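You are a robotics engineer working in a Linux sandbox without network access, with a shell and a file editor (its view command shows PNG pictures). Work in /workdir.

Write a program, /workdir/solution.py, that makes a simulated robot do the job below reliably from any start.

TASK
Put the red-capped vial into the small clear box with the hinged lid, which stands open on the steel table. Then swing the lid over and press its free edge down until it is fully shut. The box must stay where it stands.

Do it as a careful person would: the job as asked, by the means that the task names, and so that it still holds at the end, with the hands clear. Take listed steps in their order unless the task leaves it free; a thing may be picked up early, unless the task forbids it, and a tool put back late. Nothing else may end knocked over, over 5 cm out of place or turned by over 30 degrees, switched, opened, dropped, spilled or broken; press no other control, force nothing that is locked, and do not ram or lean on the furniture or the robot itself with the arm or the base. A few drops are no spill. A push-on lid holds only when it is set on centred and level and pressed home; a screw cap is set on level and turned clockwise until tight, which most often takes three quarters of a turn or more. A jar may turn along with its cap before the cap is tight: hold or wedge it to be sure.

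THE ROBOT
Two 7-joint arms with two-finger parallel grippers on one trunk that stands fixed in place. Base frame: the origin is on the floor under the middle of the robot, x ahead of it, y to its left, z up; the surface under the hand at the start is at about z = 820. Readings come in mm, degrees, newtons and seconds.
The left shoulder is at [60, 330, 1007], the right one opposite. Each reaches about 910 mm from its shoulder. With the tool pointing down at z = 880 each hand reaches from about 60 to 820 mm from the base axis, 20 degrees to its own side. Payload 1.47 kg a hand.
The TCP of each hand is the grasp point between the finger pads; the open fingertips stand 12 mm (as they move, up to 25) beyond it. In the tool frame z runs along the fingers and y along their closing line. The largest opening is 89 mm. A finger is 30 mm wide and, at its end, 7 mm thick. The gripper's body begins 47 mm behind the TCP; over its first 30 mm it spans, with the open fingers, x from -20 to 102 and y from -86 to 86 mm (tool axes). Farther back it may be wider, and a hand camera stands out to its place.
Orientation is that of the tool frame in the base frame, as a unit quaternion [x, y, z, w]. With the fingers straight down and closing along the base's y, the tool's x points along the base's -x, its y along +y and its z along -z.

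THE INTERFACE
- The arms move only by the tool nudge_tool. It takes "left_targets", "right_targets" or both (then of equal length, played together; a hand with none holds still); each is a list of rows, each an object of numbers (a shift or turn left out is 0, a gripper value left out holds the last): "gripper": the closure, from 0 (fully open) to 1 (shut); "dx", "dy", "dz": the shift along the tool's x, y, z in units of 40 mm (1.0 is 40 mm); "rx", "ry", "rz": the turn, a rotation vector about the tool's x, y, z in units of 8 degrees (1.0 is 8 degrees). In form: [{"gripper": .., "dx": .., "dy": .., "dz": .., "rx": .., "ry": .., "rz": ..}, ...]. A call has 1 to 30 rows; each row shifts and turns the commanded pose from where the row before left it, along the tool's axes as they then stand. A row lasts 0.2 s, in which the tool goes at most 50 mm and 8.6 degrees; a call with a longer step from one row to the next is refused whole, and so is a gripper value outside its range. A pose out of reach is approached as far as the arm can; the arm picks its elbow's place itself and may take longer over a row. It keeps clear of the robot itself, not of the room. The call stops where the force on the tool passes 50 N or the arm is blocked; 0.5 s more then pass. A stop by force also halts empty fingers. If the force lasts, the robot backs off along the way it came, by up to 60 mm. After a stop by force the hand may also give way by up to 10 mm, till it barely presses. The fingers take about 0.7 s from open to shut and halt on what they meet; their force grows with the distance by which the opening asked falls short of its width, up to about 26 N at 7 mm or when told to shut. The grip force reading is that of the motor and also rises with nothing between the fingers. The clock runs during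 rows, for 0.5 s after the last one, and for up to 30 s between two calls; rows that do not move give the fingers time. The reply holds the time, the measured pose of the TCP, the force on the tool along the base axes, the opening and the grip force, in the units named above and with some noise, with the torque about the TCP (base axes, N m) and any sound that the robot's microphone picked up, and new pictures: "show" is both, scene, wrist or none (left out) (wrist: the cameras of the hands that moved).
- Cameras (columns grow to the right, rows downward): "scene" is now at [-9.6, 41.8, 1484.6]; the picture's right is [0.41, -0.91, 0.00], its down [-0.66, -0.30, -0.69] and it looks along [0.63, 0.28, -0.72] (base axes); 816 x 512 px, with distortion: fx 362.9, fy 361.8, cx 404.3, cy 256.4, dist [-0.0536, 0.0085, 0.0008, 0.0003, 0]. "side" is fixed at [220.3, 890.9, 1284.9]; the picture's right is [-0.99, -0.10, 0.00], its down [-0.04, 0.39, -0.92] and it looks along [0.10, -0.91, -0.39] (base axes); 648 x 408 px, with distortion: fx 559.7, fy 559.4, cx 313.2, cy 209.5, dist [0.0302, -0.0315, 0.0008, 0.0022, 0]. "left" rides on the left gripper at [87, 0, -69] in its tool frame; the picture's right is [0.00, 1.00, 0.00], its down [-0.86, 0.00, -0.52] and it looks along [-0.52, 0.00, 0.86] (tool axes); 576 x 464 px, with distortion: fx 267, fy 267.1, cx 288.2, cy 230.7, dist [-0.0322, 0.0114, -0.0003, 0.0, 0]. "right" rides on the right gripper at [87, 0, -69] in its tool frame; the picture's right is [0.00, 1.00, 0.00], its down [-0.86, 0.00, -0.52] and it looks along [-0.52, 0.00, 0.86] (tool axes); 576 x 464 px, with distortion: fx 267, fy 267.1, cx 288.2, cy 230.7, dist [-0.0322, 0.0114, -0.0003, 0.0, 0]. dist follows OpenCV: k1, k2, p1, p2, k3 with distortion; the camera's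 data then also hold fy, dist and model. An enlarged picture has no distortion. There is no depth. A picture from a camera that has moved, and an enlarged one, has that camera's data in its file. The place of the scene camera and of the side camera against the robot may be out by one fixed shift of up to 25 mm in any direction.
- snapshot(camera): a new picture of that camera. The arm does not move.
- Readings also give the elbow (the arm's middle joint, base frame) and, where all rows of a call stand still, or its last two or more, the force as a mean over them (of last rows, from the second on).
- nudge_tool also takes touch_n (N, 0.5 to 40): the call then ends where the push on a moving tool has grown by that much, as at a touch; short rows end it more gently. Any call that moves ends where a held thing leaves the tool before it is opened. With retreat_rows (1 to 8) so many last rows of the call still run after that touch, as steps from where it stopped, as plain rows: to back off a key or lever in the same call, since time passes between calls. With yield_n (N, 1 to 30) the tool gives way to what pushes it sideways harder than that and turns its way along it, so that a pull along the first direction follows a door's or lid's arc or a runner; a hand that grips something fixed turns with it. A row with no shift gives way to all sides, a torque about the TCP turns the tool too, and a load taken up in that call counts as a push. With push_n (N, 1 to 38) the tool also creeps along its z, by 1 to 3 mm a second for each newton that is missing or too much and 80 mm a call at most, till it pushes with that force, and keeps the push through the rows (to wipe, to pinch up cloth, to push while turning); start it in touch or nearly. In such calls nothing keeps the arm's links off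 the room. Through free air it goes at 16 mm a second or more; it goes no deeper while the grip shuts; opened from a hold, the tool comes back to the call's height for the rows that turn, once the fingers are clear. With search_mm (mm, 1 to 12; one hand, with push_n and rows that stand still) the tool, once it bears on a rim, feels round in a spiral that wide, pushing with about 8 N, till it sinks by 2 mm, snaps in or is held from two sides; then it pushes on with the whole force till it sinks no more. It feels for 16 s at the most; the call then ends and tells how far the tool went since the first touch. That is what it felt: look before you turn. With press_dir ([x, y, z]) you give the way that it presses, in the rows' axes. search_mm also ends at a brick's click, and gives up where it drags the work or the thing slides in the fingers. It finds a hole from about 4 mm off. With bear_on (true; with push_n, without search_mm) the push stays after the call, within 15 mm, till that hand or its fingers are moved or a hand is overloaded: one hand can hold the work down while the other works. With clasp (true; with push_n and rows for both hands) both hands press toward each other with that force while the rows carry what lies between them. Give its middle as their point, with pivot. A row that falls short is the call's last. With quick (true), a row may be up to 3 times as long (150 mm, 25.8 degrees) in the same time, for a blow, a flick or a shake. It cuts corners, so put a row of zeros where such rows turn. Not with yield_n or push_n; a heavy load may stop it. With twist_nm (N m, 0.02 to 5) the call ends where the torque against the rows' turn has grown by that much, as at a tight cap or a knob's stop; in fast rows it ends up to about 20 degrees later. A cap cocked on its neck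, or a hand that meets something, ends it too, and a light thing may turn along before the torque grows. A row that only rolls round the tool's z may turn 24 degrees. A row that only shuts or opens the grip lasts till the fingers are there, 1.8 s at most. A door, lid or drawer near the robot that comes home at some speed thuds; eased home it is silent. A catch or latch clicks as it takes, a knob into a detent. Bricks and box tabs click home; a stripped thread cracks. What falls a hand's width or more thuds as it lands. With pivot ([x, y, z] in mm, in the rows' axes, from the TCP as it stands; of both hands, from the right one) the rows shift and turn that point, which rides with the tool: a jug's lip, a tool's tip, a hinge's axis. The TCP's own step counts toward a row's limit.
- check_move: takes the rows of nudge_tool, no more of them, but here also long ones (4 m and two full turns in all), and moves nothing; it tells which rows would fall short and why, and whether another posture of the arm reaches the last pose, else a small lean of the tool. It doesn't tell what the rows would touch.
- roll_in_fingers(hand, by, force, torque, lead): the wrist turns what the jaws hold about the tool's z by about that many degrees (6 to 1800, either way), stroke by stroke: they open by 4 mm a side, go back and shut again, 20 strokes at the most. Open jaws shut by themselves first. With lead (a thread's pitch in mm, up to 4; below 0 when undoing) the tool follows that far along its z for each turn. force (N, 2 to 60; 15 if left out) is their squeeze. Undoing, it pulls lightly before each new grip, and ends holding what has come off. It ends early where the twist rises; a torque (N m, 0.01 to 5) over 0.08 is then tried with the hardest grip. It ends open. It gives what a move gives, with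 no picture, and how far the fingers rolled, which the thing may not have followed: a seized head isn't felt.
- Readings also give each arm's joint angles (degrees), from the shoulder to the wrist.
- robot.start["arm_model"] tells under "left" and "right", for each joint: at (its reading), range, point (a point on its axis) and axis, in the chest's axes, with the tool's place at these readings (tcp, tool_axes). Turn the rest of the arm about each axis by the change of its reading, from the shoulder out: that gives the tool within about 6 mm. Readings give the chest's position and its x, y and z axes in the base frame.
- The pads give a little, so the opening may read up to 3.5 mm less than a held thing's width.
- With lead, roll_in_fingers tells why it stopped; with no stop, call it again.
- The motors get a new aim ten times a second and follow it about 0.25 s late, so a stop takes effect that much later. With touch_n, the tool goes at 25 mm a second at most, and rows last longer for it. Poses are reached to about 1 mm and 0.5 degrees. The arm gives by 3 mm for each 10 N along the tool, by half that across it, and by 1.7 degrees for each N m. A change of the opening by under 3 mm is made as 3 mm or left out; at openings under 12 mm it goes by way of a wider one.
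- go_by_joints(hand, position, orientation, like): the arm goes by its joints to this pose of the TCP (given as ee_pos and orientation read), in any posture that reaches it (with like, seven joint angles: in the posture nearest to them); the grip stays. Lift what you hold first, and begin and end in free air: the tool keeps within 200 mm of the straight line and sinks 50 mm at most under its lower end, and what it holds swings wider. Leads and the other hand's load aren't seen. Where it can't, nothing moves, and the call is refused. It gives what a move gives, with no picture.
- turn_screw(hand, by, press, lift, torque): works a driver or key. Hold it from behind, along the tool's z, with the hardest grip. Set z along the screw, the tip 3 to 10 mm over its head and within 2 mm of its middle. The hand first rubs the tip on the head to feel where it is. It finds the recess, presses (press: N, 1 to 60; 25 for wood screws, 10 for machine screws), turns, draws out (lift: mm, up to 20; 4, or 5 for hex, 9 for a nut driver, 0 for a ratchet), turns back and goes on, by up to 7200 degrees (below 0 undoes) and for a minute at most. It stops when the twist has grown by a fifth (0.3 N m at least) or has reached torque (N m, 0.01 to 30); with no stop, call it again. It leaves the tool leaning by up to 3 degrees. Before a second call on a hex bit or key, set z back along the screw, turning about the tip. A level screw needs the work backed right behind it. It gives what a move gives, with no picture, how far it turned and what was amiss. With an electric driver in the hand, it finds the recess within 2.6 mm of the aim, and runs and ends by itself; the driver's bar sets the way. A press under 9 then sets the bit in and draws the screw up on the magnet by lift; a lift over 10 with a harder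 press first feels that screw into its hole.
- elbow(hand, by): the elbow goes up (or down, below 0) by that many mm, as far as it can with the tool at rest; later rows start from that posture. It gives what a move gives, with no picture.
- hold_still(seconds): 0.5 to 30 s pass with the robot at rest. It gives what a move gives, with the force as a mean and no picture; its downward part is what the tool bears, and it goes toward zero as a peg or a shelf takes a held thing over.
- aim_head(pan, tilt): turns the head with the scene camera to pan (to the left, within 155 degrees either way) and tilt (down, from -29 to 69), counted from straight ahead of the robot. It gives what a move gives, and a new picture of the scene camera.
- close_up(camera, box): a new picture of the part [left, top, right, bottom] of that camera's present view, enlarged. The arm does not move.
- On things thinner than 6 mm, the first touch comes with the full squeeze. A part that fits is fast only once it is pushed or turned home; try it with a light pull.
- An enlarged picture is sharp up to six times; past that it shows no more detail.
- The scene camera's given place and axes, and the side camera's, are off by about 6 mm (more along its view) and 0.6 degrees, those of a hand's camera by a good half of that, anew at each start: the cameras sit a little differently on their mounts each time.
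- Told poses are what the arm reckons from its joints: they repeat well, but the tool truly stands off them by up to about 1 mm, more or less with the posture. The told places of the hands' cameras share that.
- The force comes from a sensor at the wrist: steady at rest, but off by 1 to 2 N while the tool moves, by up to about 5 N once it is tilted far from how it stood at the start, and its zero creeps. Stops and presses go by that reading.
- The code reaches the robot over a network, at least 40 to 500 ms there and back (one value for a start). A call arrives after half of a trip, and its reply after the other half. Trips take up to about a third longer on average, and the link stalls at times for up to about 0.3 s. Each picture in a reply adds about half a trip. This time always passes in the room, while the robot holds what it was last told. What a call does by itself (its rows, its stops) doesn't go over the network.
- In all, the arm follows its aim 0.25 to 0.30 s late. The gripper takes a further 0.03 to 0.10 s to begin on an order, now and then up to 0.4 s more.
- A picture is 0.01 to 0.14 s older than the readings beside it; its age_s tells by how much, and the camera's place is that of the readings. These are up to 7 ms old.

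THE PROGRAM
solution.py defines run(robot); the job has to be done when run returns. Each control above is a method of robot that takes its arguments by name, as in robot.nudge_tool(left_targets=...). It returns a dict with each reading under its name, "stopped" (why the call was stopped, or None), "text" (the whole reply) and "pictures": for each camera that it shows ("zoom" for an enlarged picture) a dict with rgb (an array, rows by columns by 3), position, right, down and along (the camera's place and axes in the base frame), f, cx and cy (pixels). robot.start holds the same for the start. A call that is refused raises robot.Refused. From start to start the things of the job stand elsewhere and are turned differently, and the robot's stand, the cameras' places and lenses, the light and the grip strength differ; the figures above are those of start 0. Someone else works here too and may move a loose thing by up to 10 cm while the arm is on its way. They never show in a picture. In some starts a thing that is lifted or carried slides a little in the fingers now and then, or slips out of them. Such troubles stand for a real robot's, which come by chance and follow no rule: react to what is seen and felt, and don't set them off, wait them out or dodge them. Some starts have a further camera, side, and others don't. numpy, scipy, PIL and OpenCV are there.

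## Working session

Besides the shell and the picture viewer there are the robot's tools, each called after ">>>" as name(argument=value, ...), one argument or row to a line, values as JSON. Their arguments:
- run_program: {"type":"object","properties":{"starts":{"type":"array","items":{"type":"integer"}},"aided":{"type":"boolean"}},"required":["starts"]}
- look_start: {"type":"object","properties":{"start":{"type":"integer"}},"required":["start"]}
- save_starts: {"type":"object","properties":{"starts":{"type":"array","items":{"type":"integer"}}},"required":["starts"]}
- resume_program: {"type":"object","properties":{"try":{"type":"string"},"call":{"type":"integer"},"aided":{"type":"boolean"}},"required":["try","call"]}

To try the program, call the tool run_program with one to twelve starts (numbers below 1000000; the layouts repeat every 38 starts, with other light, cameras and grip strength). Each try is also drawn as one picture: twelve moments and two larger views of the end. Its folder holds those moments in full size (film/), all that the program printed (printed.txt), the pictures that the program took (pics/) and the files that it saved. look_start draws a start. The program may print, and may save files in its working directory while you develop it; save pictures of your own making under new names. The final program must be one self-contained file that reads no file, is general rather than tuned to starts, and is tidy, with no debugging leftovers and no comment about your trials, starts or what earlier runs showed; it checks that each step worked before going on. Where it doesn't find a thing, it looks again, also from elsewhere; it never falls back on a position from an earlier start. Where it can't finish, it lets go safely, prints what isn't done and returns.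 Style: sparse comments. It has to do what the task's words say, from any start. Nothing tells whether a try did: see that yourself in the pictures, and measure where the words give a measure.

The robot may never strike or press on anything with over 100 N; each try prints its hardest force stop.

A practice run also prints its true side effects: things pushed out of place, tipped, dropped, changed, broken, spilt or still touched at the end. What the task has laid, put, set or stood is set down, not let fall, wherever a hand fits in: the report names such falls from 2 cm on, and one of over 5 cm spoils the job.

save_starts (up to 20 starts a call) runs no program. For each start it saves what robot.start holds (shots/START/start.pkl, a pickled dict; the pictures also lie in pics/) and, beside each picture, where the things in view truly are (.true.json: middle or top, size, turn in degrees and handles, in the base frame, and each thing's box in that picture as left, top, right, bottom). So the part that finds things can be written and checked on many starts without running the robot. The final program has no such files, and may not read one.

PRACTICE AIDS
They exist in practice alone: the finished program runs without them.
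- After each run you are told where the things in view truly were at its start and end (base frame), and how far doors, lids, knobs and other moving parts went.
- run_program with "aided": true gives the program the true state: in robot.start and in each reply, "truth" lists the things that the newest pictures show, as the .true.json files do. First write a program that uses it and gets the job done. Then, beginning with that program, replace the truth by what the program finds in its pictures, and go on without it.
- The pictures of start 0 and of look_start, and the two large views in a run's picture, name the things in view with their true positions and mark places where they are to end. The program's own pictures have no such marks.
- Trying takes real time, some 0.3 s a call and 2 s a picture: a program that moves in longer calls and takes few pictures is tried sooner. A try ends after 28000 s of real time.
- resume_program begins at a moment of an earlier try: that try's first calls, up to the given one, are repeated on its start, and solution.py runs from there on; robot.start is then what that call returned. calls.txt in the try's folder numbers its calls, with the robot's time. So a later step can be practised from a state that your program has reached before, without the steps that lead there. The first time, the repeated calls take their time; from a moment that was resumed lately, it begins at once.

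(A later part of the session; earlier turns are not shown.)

```bash
cd /workdir; cat > dev/mont.py <<'E'
import sys, cv2, numpy as np
def montage(files,cols,w,out,labels=None):
    ims=[]
    for k,f in enumerate(files):
        im=cv2.imread(f) if isinstance(f,str) else f
        h=int(im.shape[0]*w/im.shape[1]); im=cv2.resize(im,(w,h),interpolation=cv2.INTER_AREA if w<im.shape[1] else cv2.INTER_CUBIC)
        if labels: cv2.putText(im,str(labels[k]),(5,20),0,0.7,(0,255,255),2)
        ims.append(im)
    H=max(i.shape[0] for i in ims)
    ims=[np.pad(i,((0,H-i.shape[0]),(0,0),(0,0))) for i in ims]
    while len(ims)%cols: ims.append(np.zeros_like(ims[0]))
    cv2.imwrite(out,np.vstack([np.hstack(ims[r:r+cols]) for r in range(0,len(ims),cols)]))
E
cd dev; python3 -c "
from mont import *
montage([f'../shots/{i}/pics/000_scene.png' for i in range(1,7)],2,816,'m1.png',list(range(1,7)))
montage([f'../shots/{i}/pics/000_{c}.png' for i in range(1,7) for c in ('right','left')],4,480,'m2.png',[f'{i}{c}' for i in range(1,7) for c in 'RL'])
"
```

```text
(no output)
```

View /workdir/dev/m1.png

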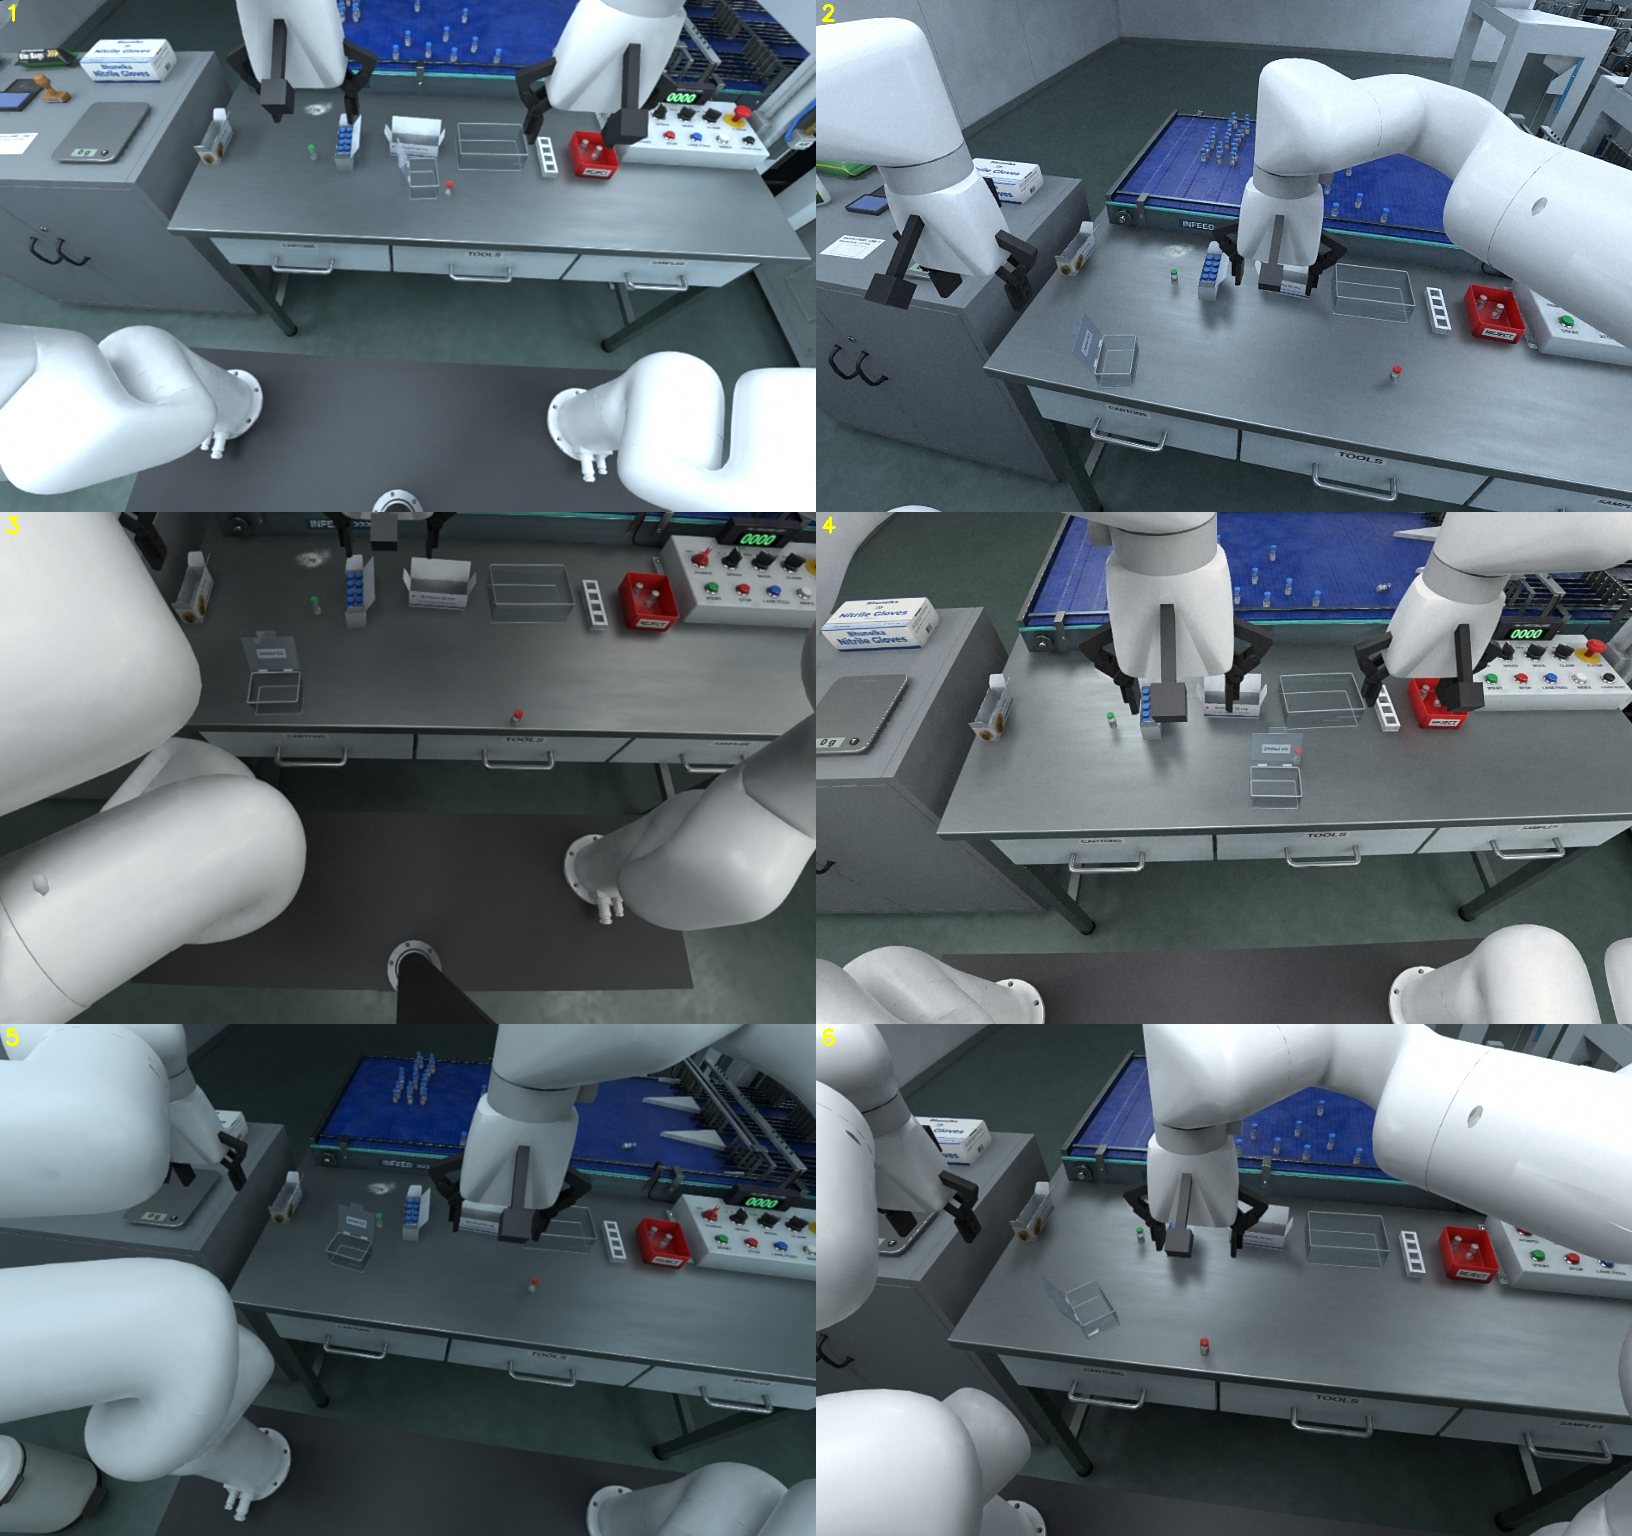

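View /workdir/dev/m2.png

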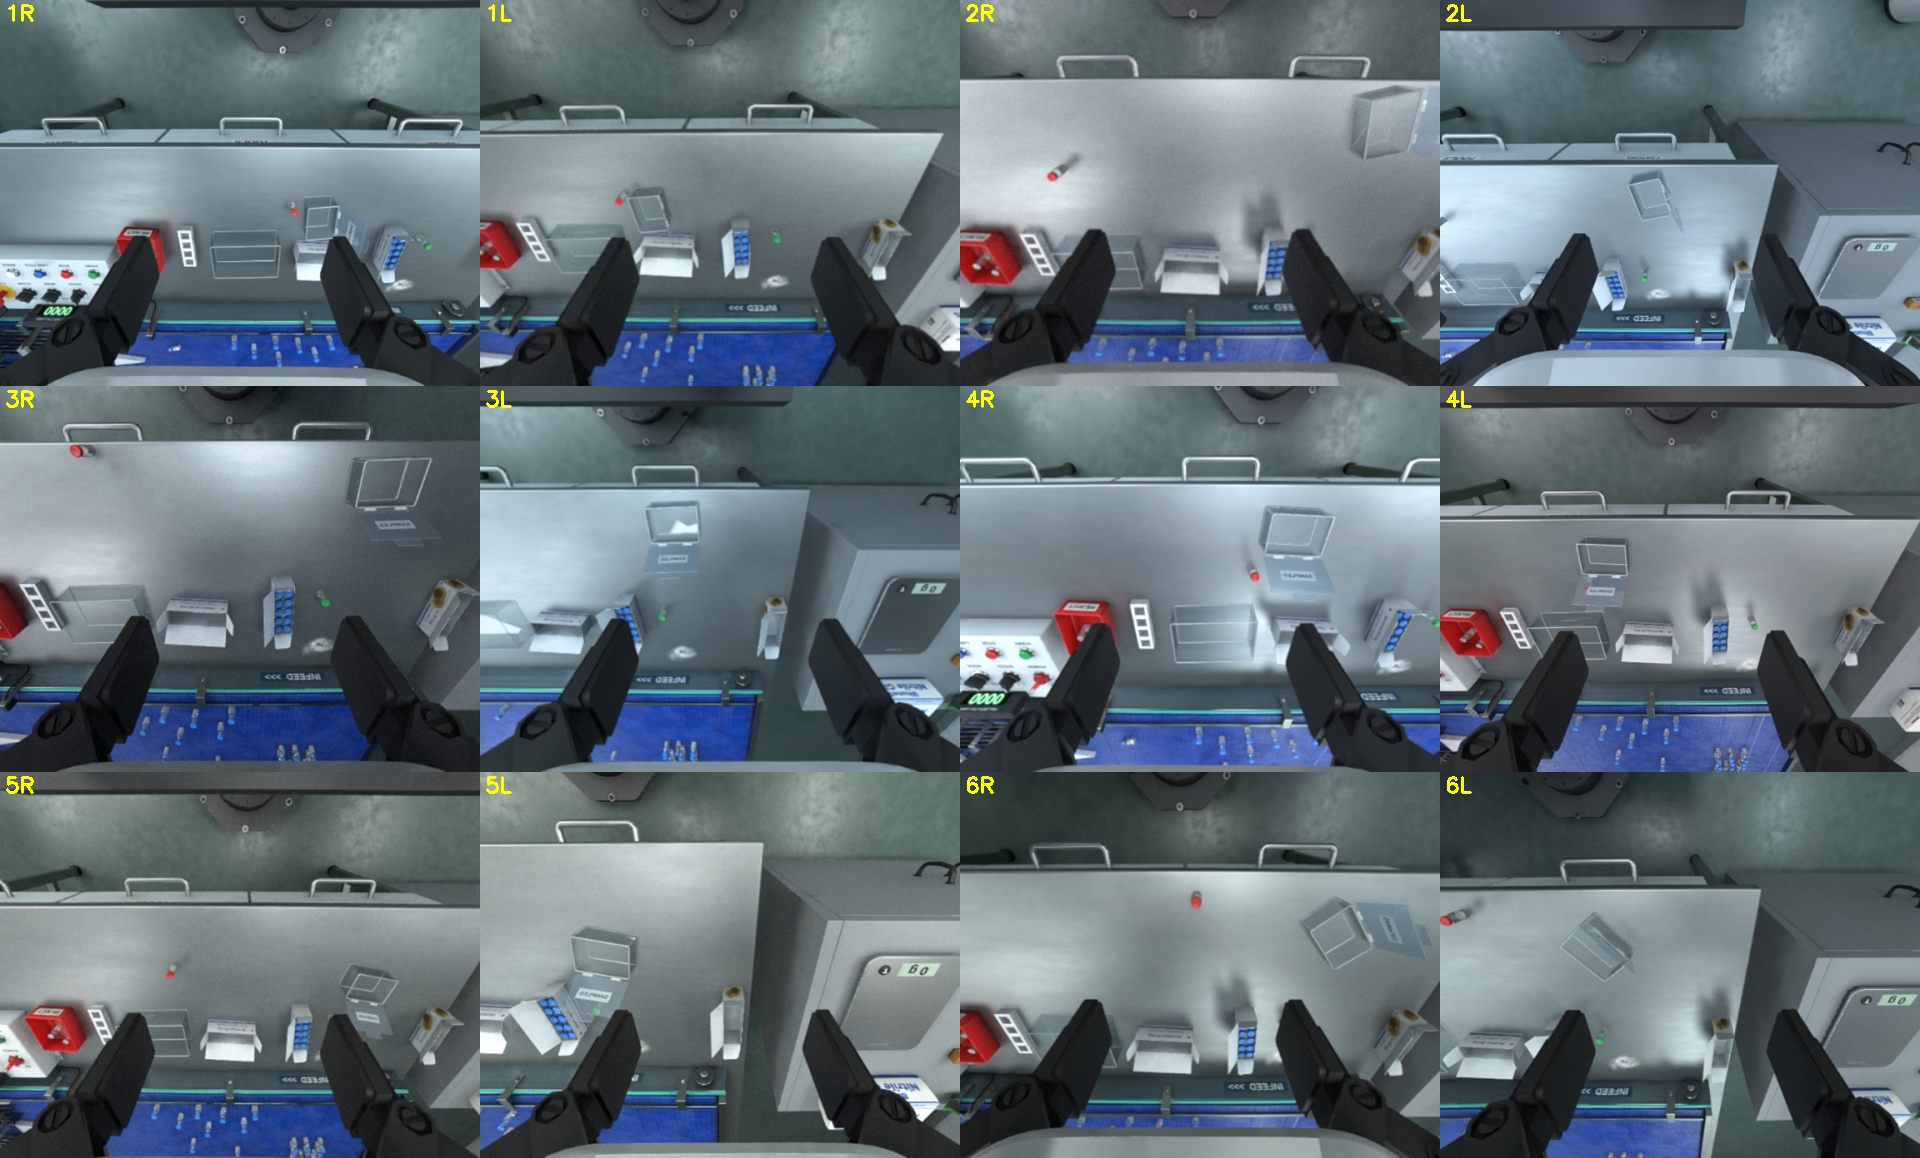

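```bash
cd /workdir; cat > dev/base.py <<'E'
import numpy as np, cv2, pickle
from scipy.spatial.transform import Rotation as Rot

def down(yaw_deg):
    """tool straight down, its x axis (camera side) along yaw"""
    a=np.radians(yaw_deg); x=np.array([np.cos(a),np.sin(a),0]); z=np.array([0,0,-1.])
    return np.column_stack([x,np.cross(z,x),z])

class Bot:
    def __init__(s,robot): s.r=robot; s.last=robot.start
    def pose(s,h): return np.array(s.last[h+'_ee_pos']),Rot.from_quat(s.last[h+'_orientation']).as_matrix()
    def call(s,name,**kw):
        out=getattr(s.r,name)(**kw)
        if 'left_ee_pos' in out: s.last=out
        return out
    def rows(s,h,path,step=45,turn=8,grip=None):
        p,R=s.pose(h); rows=[]
        for q,Q in path:
            q=np.array(q,float); w=Rot.from_matrix(R.T@Q).as_rotvec()
            n=max(1,int(np.ceil(max(np.linalg.norm(q-p)/step,np.degrees(np.linalg.norm(w))/turn))))
            for k in range(n):
                d=(R@Rot.from_rotvec(w*k/n).as_matrix()).T@(q-p)/n/40; r=np.degrees(w)/n/8
                row=dict(zip(('dx','dy','dz','rx','ry','rz'),map(float,[*d,*r])))
                if grip is not None: row['gripper']=grip
                rows.append(row)
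            p,R=q,Q
        return rows
    def go(s,h,path,step=45,turn=8,grip=None,**kw):
        rows=s.rows(h,path,step,turn,grip)
        for i in range(0,len(rows),30):
            k=dict(kw)
            if i+30<len(rows): k.pop('show',None)
            out=s.call('nudge_tool',**{h+'_targets':rows[i:i+30]},**k)
            if out['stopped']: print('STOP',out['stopped']); break
        p,R=s.pose(h)
        print('go',h,np.round(path[-1][0],1),'err',np.round(p-path[-1][0],1),round(np.degrees(Rot.from_matrix(R.T@path[-1][1]).magnitude()),1),'F',out[h+'_contact_force'],'w',out[h+'_width'],'J',out[h+'_joint angles'],'t',out['clock'])
        return out
    def grip(s,h,g,**kw):
        out=s.call('nudge_tool',**{h+'_targets':[{'gripper':g}]},**kw)
        print('grip',g,out[h+'_width'],out[h+'_gripper_force'])
        return out
def truth(out):
    return {t['name']:t for t in out['truth']}
E
cat dev/base.py > solution.py; cat >> solution.py <<'E'
def run(robot):
    b=Bot(robot); T=truth(robot.start)
    box=T['lidded sample box']; c=np.array(box['centre']); yaw=box['yaw']
    print(box, T['sample box lid'])
    h='left'; views=[]
    print(b.go('right',[([350,-250,1150],down(180))])['text'])
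    def look(az,el,dist,roll=0):
        a,e=np.radians(az),np.radians(el)
        tgt=c+[0,0,30]
        cam=tgt+dist*np.array([np.cos(a)*np.cos(e),np.sin(a)*np.cos(e),np.sin(e)])
        R=down(az)@Rot.from_euler('y',roll,degrees=True).as_matrix()
        p=cam-R@[87,0,-69]
        p0,_=b.pose(h)
        b.go(h,[([*p0[:2],1020],b.pose(h)[1]),([*p[:2],1020],R),(p,R)])
        o=b.call('snapshot',camera=h); views.append(o['pictures'][h])
        o=b.call('close_up',camera=h,box=[188,120,388,300]); views.append(o['pictures']['zoom'])
        print(o['text'])
        print({k:v for k,v in o['pictures']['zoom'].items() if k!='rgb'},o['pictures']['zoom']['rgb'].shape)
    look(yaw-90,60,220)
    look(yaw-135,60,220)
    look(yaw-180,60,220)
    look(yaw-270,60,220)
    o=b.call('close_up',camera='side',box=[200,200,380,380]); views.append(o['pictures']['zoom'])
    pickle.dump(views,open('views.pkl','wb'))
E
```

```text
(no output)
```

>>> run_program(
  starts=[10],
  aided=true,
)

```text
start 10: the program ran to its end; ended at 16 s after 14 calls; force stops 0; side effects: none; picture: runs/003_start10/film.png
truly, at the start (base frame, mm): red-capped vial middle [415.0, -124.0, 839.0], turned -57.0 degrees; lidded sample box top [430.0, 212.0, 823.0], turned -43.0 degrees; sample box lid middle [462.0, 246.0, 900.0], turned to 110.1 degrees (shut 0.0, open 115.0); lidded sample box middle [430.0, 212.0, 843.0], turned -43.0 degrees; front dust flap middle [593.0, 170.0, 873.0], turned to 112.0 degrees (shut 0.0, open 150.0); flip-off cap middle [637.0, 255.0, 856.0], turned -90.0 degrees; packed vial middle [613.0, 180.0, 841.0], turned 153.0 degrees; green-capped vial middle [637.0, 255.0, 837.0], turned -90.0 degrees; packed vial middle [615.0, 163.0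, 841.0], turned -75.0 degrees; front dust flap middle [603.0, 511.0, 873.0], turned to 112.0 degrees (shut 0.0, open 150.0); packed vial middle [634.0, 182.0, 841.0], turned 81.0 degrees; carton lid middle [659.0, 145.0, 877.0], turned to 125.0 degrees (shut 0.0, open 165.0); packed vial middle [636.0, 165.0, 841.0], turned -37.0 degrees; front dust flap middle [668.0, -59.0, 873.0], turned to 112.0 degrees (shut 0.0, open 150.0); packed vial middle [656.0, 183.0, 841.0], turned 39.0 degrees; packed vial middle [657.0, 166.0, 841.0], turned 126.0 degrees
truly, at the end (base frame, mm): red-capped vial middle [415.0, -124.0, 839.0], turned -57.0 degrees; lidded sample box top [430.0, 212.0, 823.0], turned -43.0 degrees; sample box lid middle [462.0, 246.0, 900.0], turned to 110.1 degrees (shut 0.0, open 115.0); lidded sample box middle [430.0, 212.0, 843.0], turned -43.0 degrees; front dust flap middle [593.0, 170.0, 873.0], turned to 112.0 degrees (shut 0.0, open 150.0); packed vial middle [613.0, 180.0, 841.0], turned 153.0 degrees; packed vial middle [615.0, 163.0, 841.0], turned -75.0 degrees; flip-off cap middle [637.0, 255.0, 856.0], turned -90.0 degrees; packed vial middle [634.0, 182.0, 841.0], turned 81.0 degrees; green-capped vial middle [637.0, 255.0, 837.0], turned -90.0 degrees; packed vial middle [636.0, 165.0, 841.0], turned -37.0 degrees; carton lid middle [659.0, 145.0, 877.0], turned to 125.0 degrees (shut 0.0, open 165.0); packed vial middle [656.0, 183.0, 841.0], turned 39.0 degrees; packed vial middle [657.0, 166.0, 841.0], turned 126.0 degrees; filled carton middle [657.0, 175.0, 840.0], turned -86.0 degrees; packed vial middle [679.0, 185.0, 841.0], turned -176.0 degrees
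truly, parts that move: sample box lid turns from 0 (shut) to 115 (open) degrees: 110.1 at the start, 110.1 to 110.1 on the way, 110.1 at the end; front dust flap turns from 0 (shut) to 150 (open) degrees: 112 at the start, 112 to 112 on the way, 112 at the end; front dust flap turns from 0 (shut) to 150 (open) degrees: 112 at the start, 112 to 112 on the way, 112 at the end; carton lid turns from 0 (shut) to 165 (open) degrees: 125 at the start, 125 to 125 on the way, 125 at the end; front dust flap turns from 0 (shut) to 150 (open) degrees: 112 at the start, 112 to 112 on the way, 112 at the end; front dust flap turns from 0 (shut) to 150 (open) degrees: 112 at the start, 112 to 112 on the way, 112 at the end; carton drawer slides from 0 (shut) to 300 (open) mm: 0 at the start, 0 to 0 on the way, 0 at the end
s: [356.7, 294.5, 1147.3]
left_orientation: [0.0, 1.0, 0.0, 0.0]
left_contact_force: [0.5, 0.2, 0.1]
left_torque: [-0.04, 0.06, 0.01]
left_width: 88.7
left_gripper_force: 0.0
left_joint angles: [47.5, -37.1, -24.8, 115.7, -14.8, 98.5, -155.0]
left_elbow: [-16.9, 447.2, 1269.2]
right_ee_pos: [349.0, -250.4, 1149.9]
right_orientation: [-0.001, 1.0, 0.002, 0.0]
right_contact_force: [0.1, 0.2, 0.0]
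right_torque: [-0.04, 0.03, 0.0]
right_width: 88.7
right_gripper_force: 0.0
right_joint angles: [32.7, -32.5, -11.2, 115.5, -5.8, 96.4, -157.5]
right_elbow: [-29.9, -400.1, 1282.1]
right joints allow a turn about the tool's z of: [360.0, -100.0]
chest position: [-0.0, -0.1, 1007.0]
chest axes: [[1.0, 0.0, 0.0], [0.0, 1.0, 0.0], [0.0, 0.0, 1.0]]
head pan, tilt: [1.6, 54.7]
go left [414.3 195.2 994.5] err [0.1 0.  0.5] 0.3 F [-0.3, 0.6, 0.5] w 88.7 J [42.2, -19.6, -19.1, 130.9, -6.5, 67.9, -106.4] t 4.6
2.54 times; it has an f, cx and cy of its own
{'position': array([ 354.9,  132.3, 1064.4]), 'right': array([-7.313e-01,  6.821e-01, -7.000e-04]), 'down': array([0.5855, 0.6282, 0.5124]), 'along': array([ 0.35  ,  0.3743, -0.8587]), 'f': 678.3, 'cx': 288.5, 'cy': 283.6, 'age_s': 0.02} (461, 576, 3)
go left [407.  211.2 994.5] err [-0.1 -0.3 -0.3] 0.4 F [0.2, 0.6, 0.2] w 88.7 J [47.9, -23.4, -25.2, 133.1, -10.8, 68.6, -149.5] t 7.9
2.54 times; it has an f, cx and cy of its own
{'position': array([ 319.4,  207.7, 1063. ]), 'right': array([-0.035 ,  0.9994,  0.0045]), 'down': array([0.8544, 0.0276, 0.5189]), 'along': array([ 0.5184,  0.022 , -0.8548]), 'f': 678.3, 'cx': 288.5, 'cy': 283.6, 'age_s': 0.031} (461, 576, 3)
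go left [413.2 227.7 994.5] err [ 0.4 -0.1  0.1] 0.2 F [0.4, -0.2, 0.4] w 88.7 J [92.6, -48.8, -57.8, 129.8, -39.6, 83.5, -171.4] t 11.2
2.54 times; it has an f, cx and cy of its own
{'position': array([ 350. ,  287.1, 1063.4]), 'right': array([ 0.6818,  0.7316, -0.0042]), 'down': array([ 0.6285, -0.5828,  0.5152]), 'along': array([ 0.3745, -0.3539, -0.8571]), 'f': 678.3, 'cx': 288.5, 'cy': 283.6, 'age_s': 0.029} (461, 576, 3)
go left [445.7 228.8 994.5] err [-18.3  -0.5  25.2] 52.0 F [-0.2, -0.1, 0.0] w 88.7 J [155.7, -110.1, -26.0, 116.3, -80.4, 155.5, -175.3] t 14.5
2.54 times; it has an f, cx and cy of its own
{'position': array([ 413.5,  314. , 1089.5]), 'right': array([ 0.9874,  0.1579, -0.0046]), 'down': array([ 0.1377, -0.8463,  0.5147]), 'along': array([ 0.0774, -0.5088, -0.8574]), 'f': 678.3, 'cx': 288.5, 'cy': 283.6, 'age_s': 0.044} (461, 576, 3)
```

```bash
cd /workdir; ls runs/003_start10 runs/003_start10/*/; cat runs/003_start10/calls.txt; cd dev; python3 -c "
from mont import *
import glob
f=sorted(glob.glob('../runs/003_start10/pics/*zoom*.png')); print(f)
montage(f[:4],2,800,'m1.png')
"
```

```text
runs/003_start10:
calls.txt
film
film.png
pics
printed.txt
solution.py
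views.pkl

runs/003_start10/film/:
00_0s.png
01_0s.png
02_5s.png
03_5s.png
04_5s.png
05_5s.png
06_11s.png
07_11s.png
08_11s.png
09_11s.png
10_16s.png
11_16s.png

runs/003_start10/pics/:
000_left.json
000_left.png
000_right.json
000_right.png
000_scene.json
000_scene.png
000_side.json
000_side.png
003_left.json
003_left.png
004_zoom.json
004_zoom.png
007_left.json
007_left.png
008_zoom.json
008_zoom.png
011_left.json
011_left.png
012_zoom.json
012_zoom.png
014_left.json
014_left.png
015_zoom.json
015_zoom.png
016_zoom.json
016_zoom.png
1 1.7 s nudge_tool
2 4.6 s nudge_tool
3 4.9 s snapshot
4 5.3 s close_up
5 7.9 s nudge_tool
6 8.2 s snapshot
7 8.7 s close_up
8 11.2 s nudge_tool
9 11.5 s snapshot
10 12.0 s close_up
11 14.5 s nudge_tool
12 14.9 s snapshot
13 15.3 s close_up
14 15.8 s close_up
['../runs/003_start10/pics/004_zoom.png', '../runs/003_start10/pics/008_zoom.png', '../runs/003_start10/pics/012_zoom.png', '../runs/003_start10/pics/015_zoom.png', '../runs/003_start10/pics/016_zoom.png']
```

View /workdir/dev/m1.png

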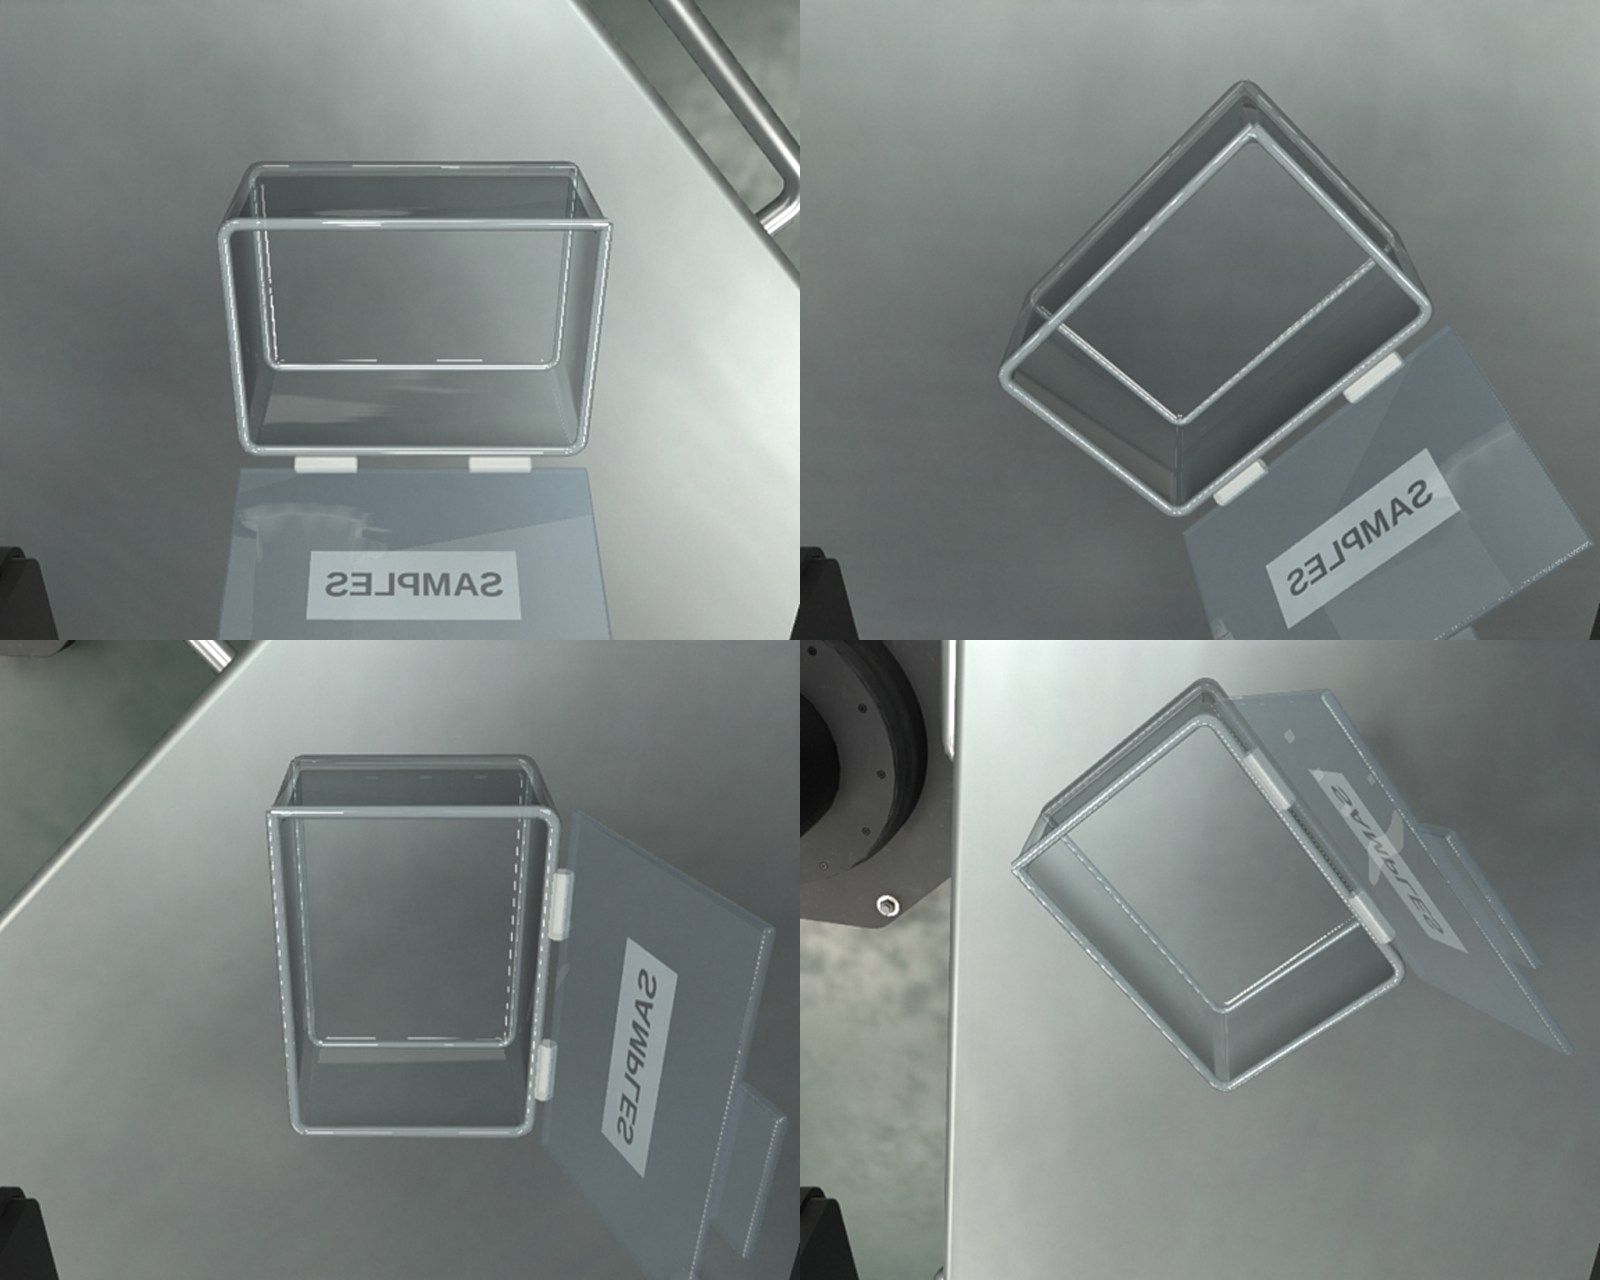

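View /workdir/runs/003_start10/film.png

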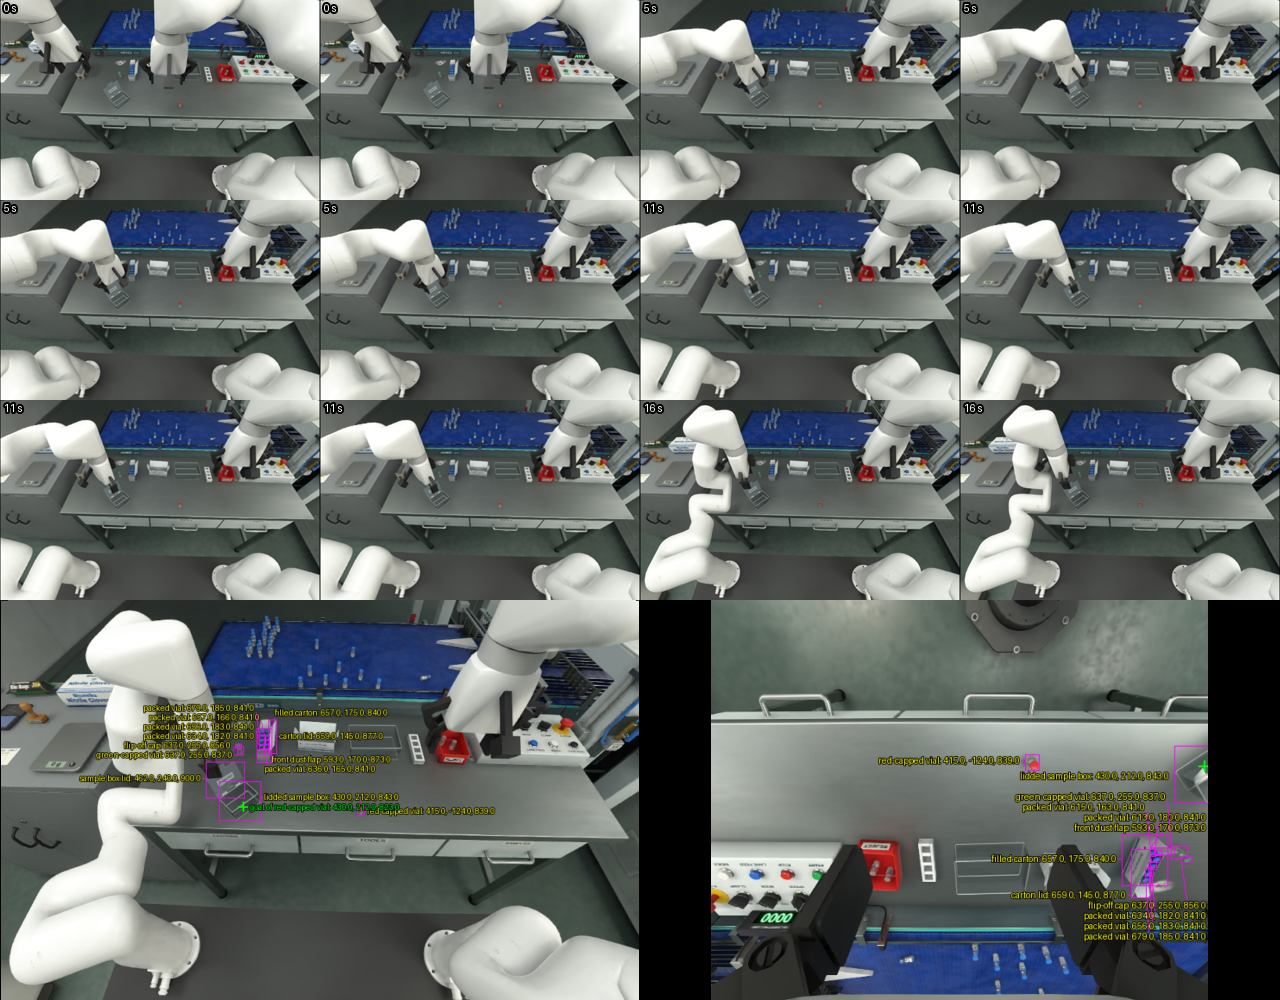

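```bash
cd /workdir; cat > dev/geo.py <<'E'
import pickle, numpy as np, cv2
from scipy.optimize import least_squares
V=pickle.load(open('../runs/003_start10/views.pkl','rb'))
Z=[V[1],V[3],V[5],V[7]]
def ray(p,uv):
    u,v=(np.array(uv)+0.5)*576/800-0.5
    d=p['right']*(u-p['cx'])/p['f']+p['down']*(v-p['cy'])/p['f']+p['along']; return p['position'],d/np.linalg.norm(d)
def tri(obs):
    A=np.zeros((3,3));b=np.zeros(3); rs=[]
    for k,(u,v) in obs.items():
        o,d=ray(Z[k],(u-800*(k%2),v-640*(k//2))); M=np.eye(3)-np.outer(d,d);A+=M;b+=M@o; rs.append((M,o))
    X=np.linalg.solve(A,b); e=max(np.linalg.norm(M@(X-o)) for M,o in rs)
    a=np.radians(-43); R=np.array([[np.cos(a),-np.sin(a),0],[np.sin(a),np.cos(a),0],[0,0,1]])
    return np.round(R.T@(X-[430,212,820]),1),round(e,2)
print('hingeA',tri({0:(326,465),1:(1240,483),2:(545,1070),3:(1372,917)}))
print('hingeB',tri({0:(500,465),1:(1373,378),2:(562,905),3:(1270,781)}))
print('rim front B (sharp)',tri({0:(608,223),1:(1252,126),2:(271,812),3:(1016,865)}))
print('lid corner B top',tri({1:(1592,543),2:(773,930),3:(1326,692)}))
print('lid corner A bottom',tri({0:(241,468),1:(1184,533),2:(541,1143)}))
print('lid corner B bottom',tri({0:(586,469),1:(1447,326),2:(575,812)}))
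print('tab B',tri({2:(784,1119),3:(1449,829)}))
print('tab A',tri({2:(746,1258),3:(1541,969)}))
print('label1',tri({0:(311,551),1:(1266,567),2:(602,1133)}))
print('label2',tri({0:(516,551),1:(1427,449),2:(628,937)}))
print('label3',tri({0:(521,619),1:(1461,511),2:(677,974)}))
print('label4',tri({0:(307,619),1:(1283,627),2:(643,1177)}))
print('floor back A',tri({0:(270,365),1:(1180,423),2:(513,1042),3:(1222,1010)}))
print('rim back A',tri({0:(246,447),1:(1179,513),2:(527,1129),3:(1399,975)}))
print('rim front A',tri({0:(227,228),1:(1005,376),2:(297,1128),3:(1224,1085)}))
print('rim back B',tri({0:(581,447),1:(1428,311),2:(552,816),3:(1207,720)}))
E
cd dev; python3 geo.py; cd ..
cat dev/base.py > solution.py; cat >> solution.py <<'E'
def run(robot):
    b=Bot(robot); T=truth(robot.start)
    S=robot.start['pictures']['side']; views=[]
    h='left'
    def zoom(P,half):
        d=P-S['position']; z=d@S['along']; u=S['cx']+S['f']*(d@S['right'])/z; v=S['cy']+S['f']*(d@S['down'])/z; r=half*S['f']/z
        o=b.call('close_up',camera='side',box=[int(u-r),int(v-r*.8),int(u+r),int(v+r*.8)])
        views.append((o['pictures']['zoom'],b.pose(h),b.last[h+'_width']))
    P=np.array([350,400,1200.]); P=S['position']+S['along']*520-S['down']*60-S['right']*100
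    print(P)
    a=(P-S['position']); a/=np.linalg.norm(a)
    z=np.array([0,0,-1.]); z-=a*(z@a); z/=np.linalg.norm(z)
    x=-a; R1=np.column_stack([x,np.cross(z,x),z])
    y=a; R2=np.column_stack([np.cross(y,z),y,z])
    if R2[0,0]>0: R2=R2@np.diag([-1,-1,1.])
    b.go(h,[(P+60*z,R2)]); 
    b.grip(h,0.7); zoom(P,130)
    b.go(h,[(P+60*z,R1)]); 
    zoom(P,130)
    for g in (1,0.82,0.55,0):
        b.grip(h,g); zoom(P,130)
    b.grip(h,0.6)
    h='right'; v=np.array(T['red-capped vial']['centre'])
    b.go('left',[([350,450,1150],down(180))])
    b.go(h,[(v+[0,0,120],down(180)),(v+[0,0,60],down(180))],show='wrist')
    b.call('close_up',camera=h,box=[238,200,338,300])
    pickle.dump(views,open('views.pkl','wb'))
E
```

```text
hingeA (array([21.5, 35.6, 41.5]), np.float64(3.14))
hingeB (array([-24.1,  35.4,  41.8]), np.float64(3.35))
rim front B (sharp) (array([-45.3, -30.3,  38.3]), np.float64(3.42))
lid corner B top (array([-45.6,  59.7, 103.3]), np.float64(2.16))
lid corner A bottom (array([42.6, 35.8, 42.5]), np.float64(2.07))
lid corner B bottom (array([-47.5,  35.7,  43.2]), np.float64(2.42))
tab B (array([-15.6,  64. , 114.9]), np.float64(0.48))
tab A (array([ 18.1,  64.1, 113.7]), np.float64(1.0))
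label1 (array([23. , 45.9, 64. ]), np.float64(2.17))
label2 (array([-27.9,  45.5,  64.5]), np.float64(2.26))
label3 (array([-27.9,  51.6,  81.6]), np.float64(2.07))
label4 (array([23. , 51.7, 80.7]), np.float64(1.91))
floor back A (array([18.8,  6.9, 48.1]), np.float64(21.71))
rim back A (array([42.3, 32.3, 38.4]), np.float64(2.88))
rim front A (array([ 42.2, -28.8,  37.8]), np.float64(3.04))
rim back B (array([-44.8,  31.5,  39.7]), np.float64(3.81))
```

>>> run_program(
  starts=[0],
  aided=true,
)

```text
start 0: the program ran to its end; ended at 19 s after 17 calls; force stops 0; side effects: none; picture: runs/004_start0/film.png
truly, at the start (base frame, mm): red-capped vial middle [448.0, -40.0, 839.0], turned 67.0 degrees; lidded sample box top [361.0, 276.0, 823.0], turned 157.0 degrees; sample box lid middle [343.0, 233.0, 900.0], turned to 110.1 degrees (shut 0.0, open 115.0); front dust flap middle [510.0, 70.0, 873.0], turned to 112.0 degrees (shut 0.0, open 150.0); carton lid middle [576.0, 45.0, 877.0], turned to 125.0 degrees (shut 0.0, open 165.0); packed vial middle [532.0, 63.0, 841.0], turned -75.0 degrees; packed vial middle [530.0, 80.0, 841.0], turned 153.0 degrees; packed vial middle [553.0, 65.0, 841.0], turned -37.0 degrees; packed vial middle [551.0, 82.0, 841.0], turned 81.0 degrees; flip-off cap middle [554.0, 155.0, 856.0], turned -90.0 degrees; rear dust flap middle [594.0, -30.0, 873.0], turned to 118.0 degrees (shut 0.0, open 150.0); packed vial middle [574.0, 66.0, 841.0], turned 126.0 degrees; packed vial middle [573.0, 83.0, 841.0], turned 39.0 degrees; filled carton middle [574.0, 75.0, 840.0], turned -86.0 degrees; green-capped vial middle [554.0, 155.0, 837.0], turned -90.0 degrees; packed vial middle [596.0, 68.0,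 841.0], turned 77.0 degrees
truly, at the end (base frame, mm): red-capped vial middle [448.0, -40.0, 839.0], turned 67.0 degrees; lidded sample box top [361.0, 276.0, 823.0], turned 157.0 degrees; sample box lid middle [343.0, 233.0, 900.0], turned to 110.1 degrees (shut 0.0, open 115.0); front dust flap middle [510.0, 70.0, 873.0], turned to 112.0 degrees (shut 0.0, open 150.0); packed vial middle [532.0, 63.0, 841.0], turned -75.0 degrees; rear dust flap middle [594.0, -30.0, 873.0], turned to 118.0 degrees (shut 0.0, open 150.0); carton lid middle [576.0, 45.0, 877.0], turned to 125.0 degrees (shut 0.0, open 165.0); packed vial middle [530.0, 80.0, 841.0], turned 153.0 degrees; packed vial middle [553.0, 65.0, 841.0], turned -37.0 degrees; empty carton middle [589.0, -95.0, 840.0], turned -4.0 degrees; packed vial middle [551.0, 82.0, 841.0], turned 81.0 degrees; packed vial middle [574.0, 66.0, 841.0], turned 126.0 degrees; carton lid middle [619.0, -97.0, 877.0], turned to 125.0 degrees (shut 0.0, open 165.0); filled carton middle [574.0, 75.0, 840.0], turned -86.0 degrees; front dust flap middle [585.0, -159.0, 873.0], turned to 112.0 degrees (shut 0.0, open 150.0); packed vial middle [573.0, 83.0, 841.0], turned 39.0 degrees
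truly, parts that move: sample box lid turns from 0 (shut) to 115 (open) degrees: 110.1 at the start, 110.1 to 110.1 on the way, 110.1 at the end; front dust flap turns from 0 (shut) to 150 (open) degrees: 112 at the start, 112 to 112 on the way, 112 at the end; carton lid turns from 0 (shut) to 165 (open) degrees: 125 at the start, 125 to 125 on the way, 125 at the end; rear dust flap turns from 0 (shut) to 150 (open) degrees: 118 at the start, 118 to 118 on the way, 118 at the end; front dust flap turns from 0 (shut) to 150 (open) degrees: 112 at the start, 112 to 112 on the way, 112 at the end; front dust flap turns from 0 (shut) to 150 (open) degrees: 112 at the start, 112 to 112 on the way, 112 at the end; carton lid turns from 0 (shut) to 165 (open) degrees: 125 at the start, 125 to 125 on the way, 125 at the end; carton lid turns from 0 (shut) to 165 (open) degrees: 125 at the start, 125 to 125 on the way, 125 at the end
[ 371.7    402.124 1135.93 ]
go left [ 366.7  418.1 1078.3] err [-0.4  0.3 -0.7] 0.2 F [0.0, -0.3, -0.1] w 88.8 J [-51.6, -38.0, 33.9, 127.5, 3.8, 83.7, 173.5] t 1.5
grip 0.7 26.9 0.1
go left [ 366.7  418.1 1078.3] err [ 0.1  0.4 -0.6] 0.4 F [-0.3, 0.1, 0.2] w 26.9 J [-32.1, -32.1, 20.6, 127.4, -5.4, 83.8, 93.0] t 6.4
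grip 1 0.0 21.0
grip 0.82 16.0 0.1
grip 0.55 39.9 0.1
grip 0 88.8 0.0
grip 0.6 35.7 0.1
go left [ 350  450 1150] err [-0.1  0.  -0.1] 0.5 F [-0.2, 0.1, 0.3] w 35.7 J [-50.5, -31.2, 18.3, 113.5, 9.6, 96.4, 146.7] t 16.9
go right [448. -40. 899.] err [0.2 0.2 0.2] 0.1 F [0.0, 0.0, 0.3] w 88.8 J [36.0, 7.2, 0.8, 119.9, -0.2, 52.9, -143.0] t 18.9
```

```bash
cd /workdir/dev; cat > grid.py <<'E'
import pickle, numpy as np, cv2, glob
from mont import montage
V=pickle.load(open('../runs/004_start0/views.pkl','rb'))
ims=[]
for k,(p,(t,R),w) in enumerate(V):
    im=cv2.cvtColor(p['rgb'],cv2.COLOR_RGB2BGR).copy()
    def pr(X):
        d=t+R@X-p['position']; z=d@p['along']; return int(round(p['cx']+p['f']*(d@p['right'])/z)),int(round(p['cy']+p['f']*(d@p['down'])/z))
    ax=np.eye(3)[0 if k==0 else 1]
    for a in range(-100,121,20):
        cv2.line(im,pr(ax*a+[0,0,-160]),pr(ax*a+[0,0,40]),(0,255,255) if a else (0,0,255),1)
    for z in range(-160,41,20):
        cv2.line(im,pr(ax*-100+[0,0,z]),pr(ax*120+[0,0,z]),(0,255,255) if z else (0,0,255),1)
    im=cv2.addWeighted(im,.4,cv2.cvtColor(p['rgb'],cv2.COLOR_RGB2BGR),.6,0)
    ims.append(im); print(w,im.shape)
ims+=[sorted(glob.glob('../runs/004_start0/pics/*right.png'))[-1],sorted(glob.glob('../runs/004_start0/pics/*zoom.png'))[-1]]
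montage([ims[i] for i in (0,1,2,5,6,7)],3,640,'m1.png')
E
python3 grid.py
```

```text
26.9 (411, 648, 3)
26.9 (411, 648, 3)
0.0 (411, 648, 3)
16.0 (411, 648, 3)
39.9 (411, 648, 3)
88.8 (411, 648, 3)
```

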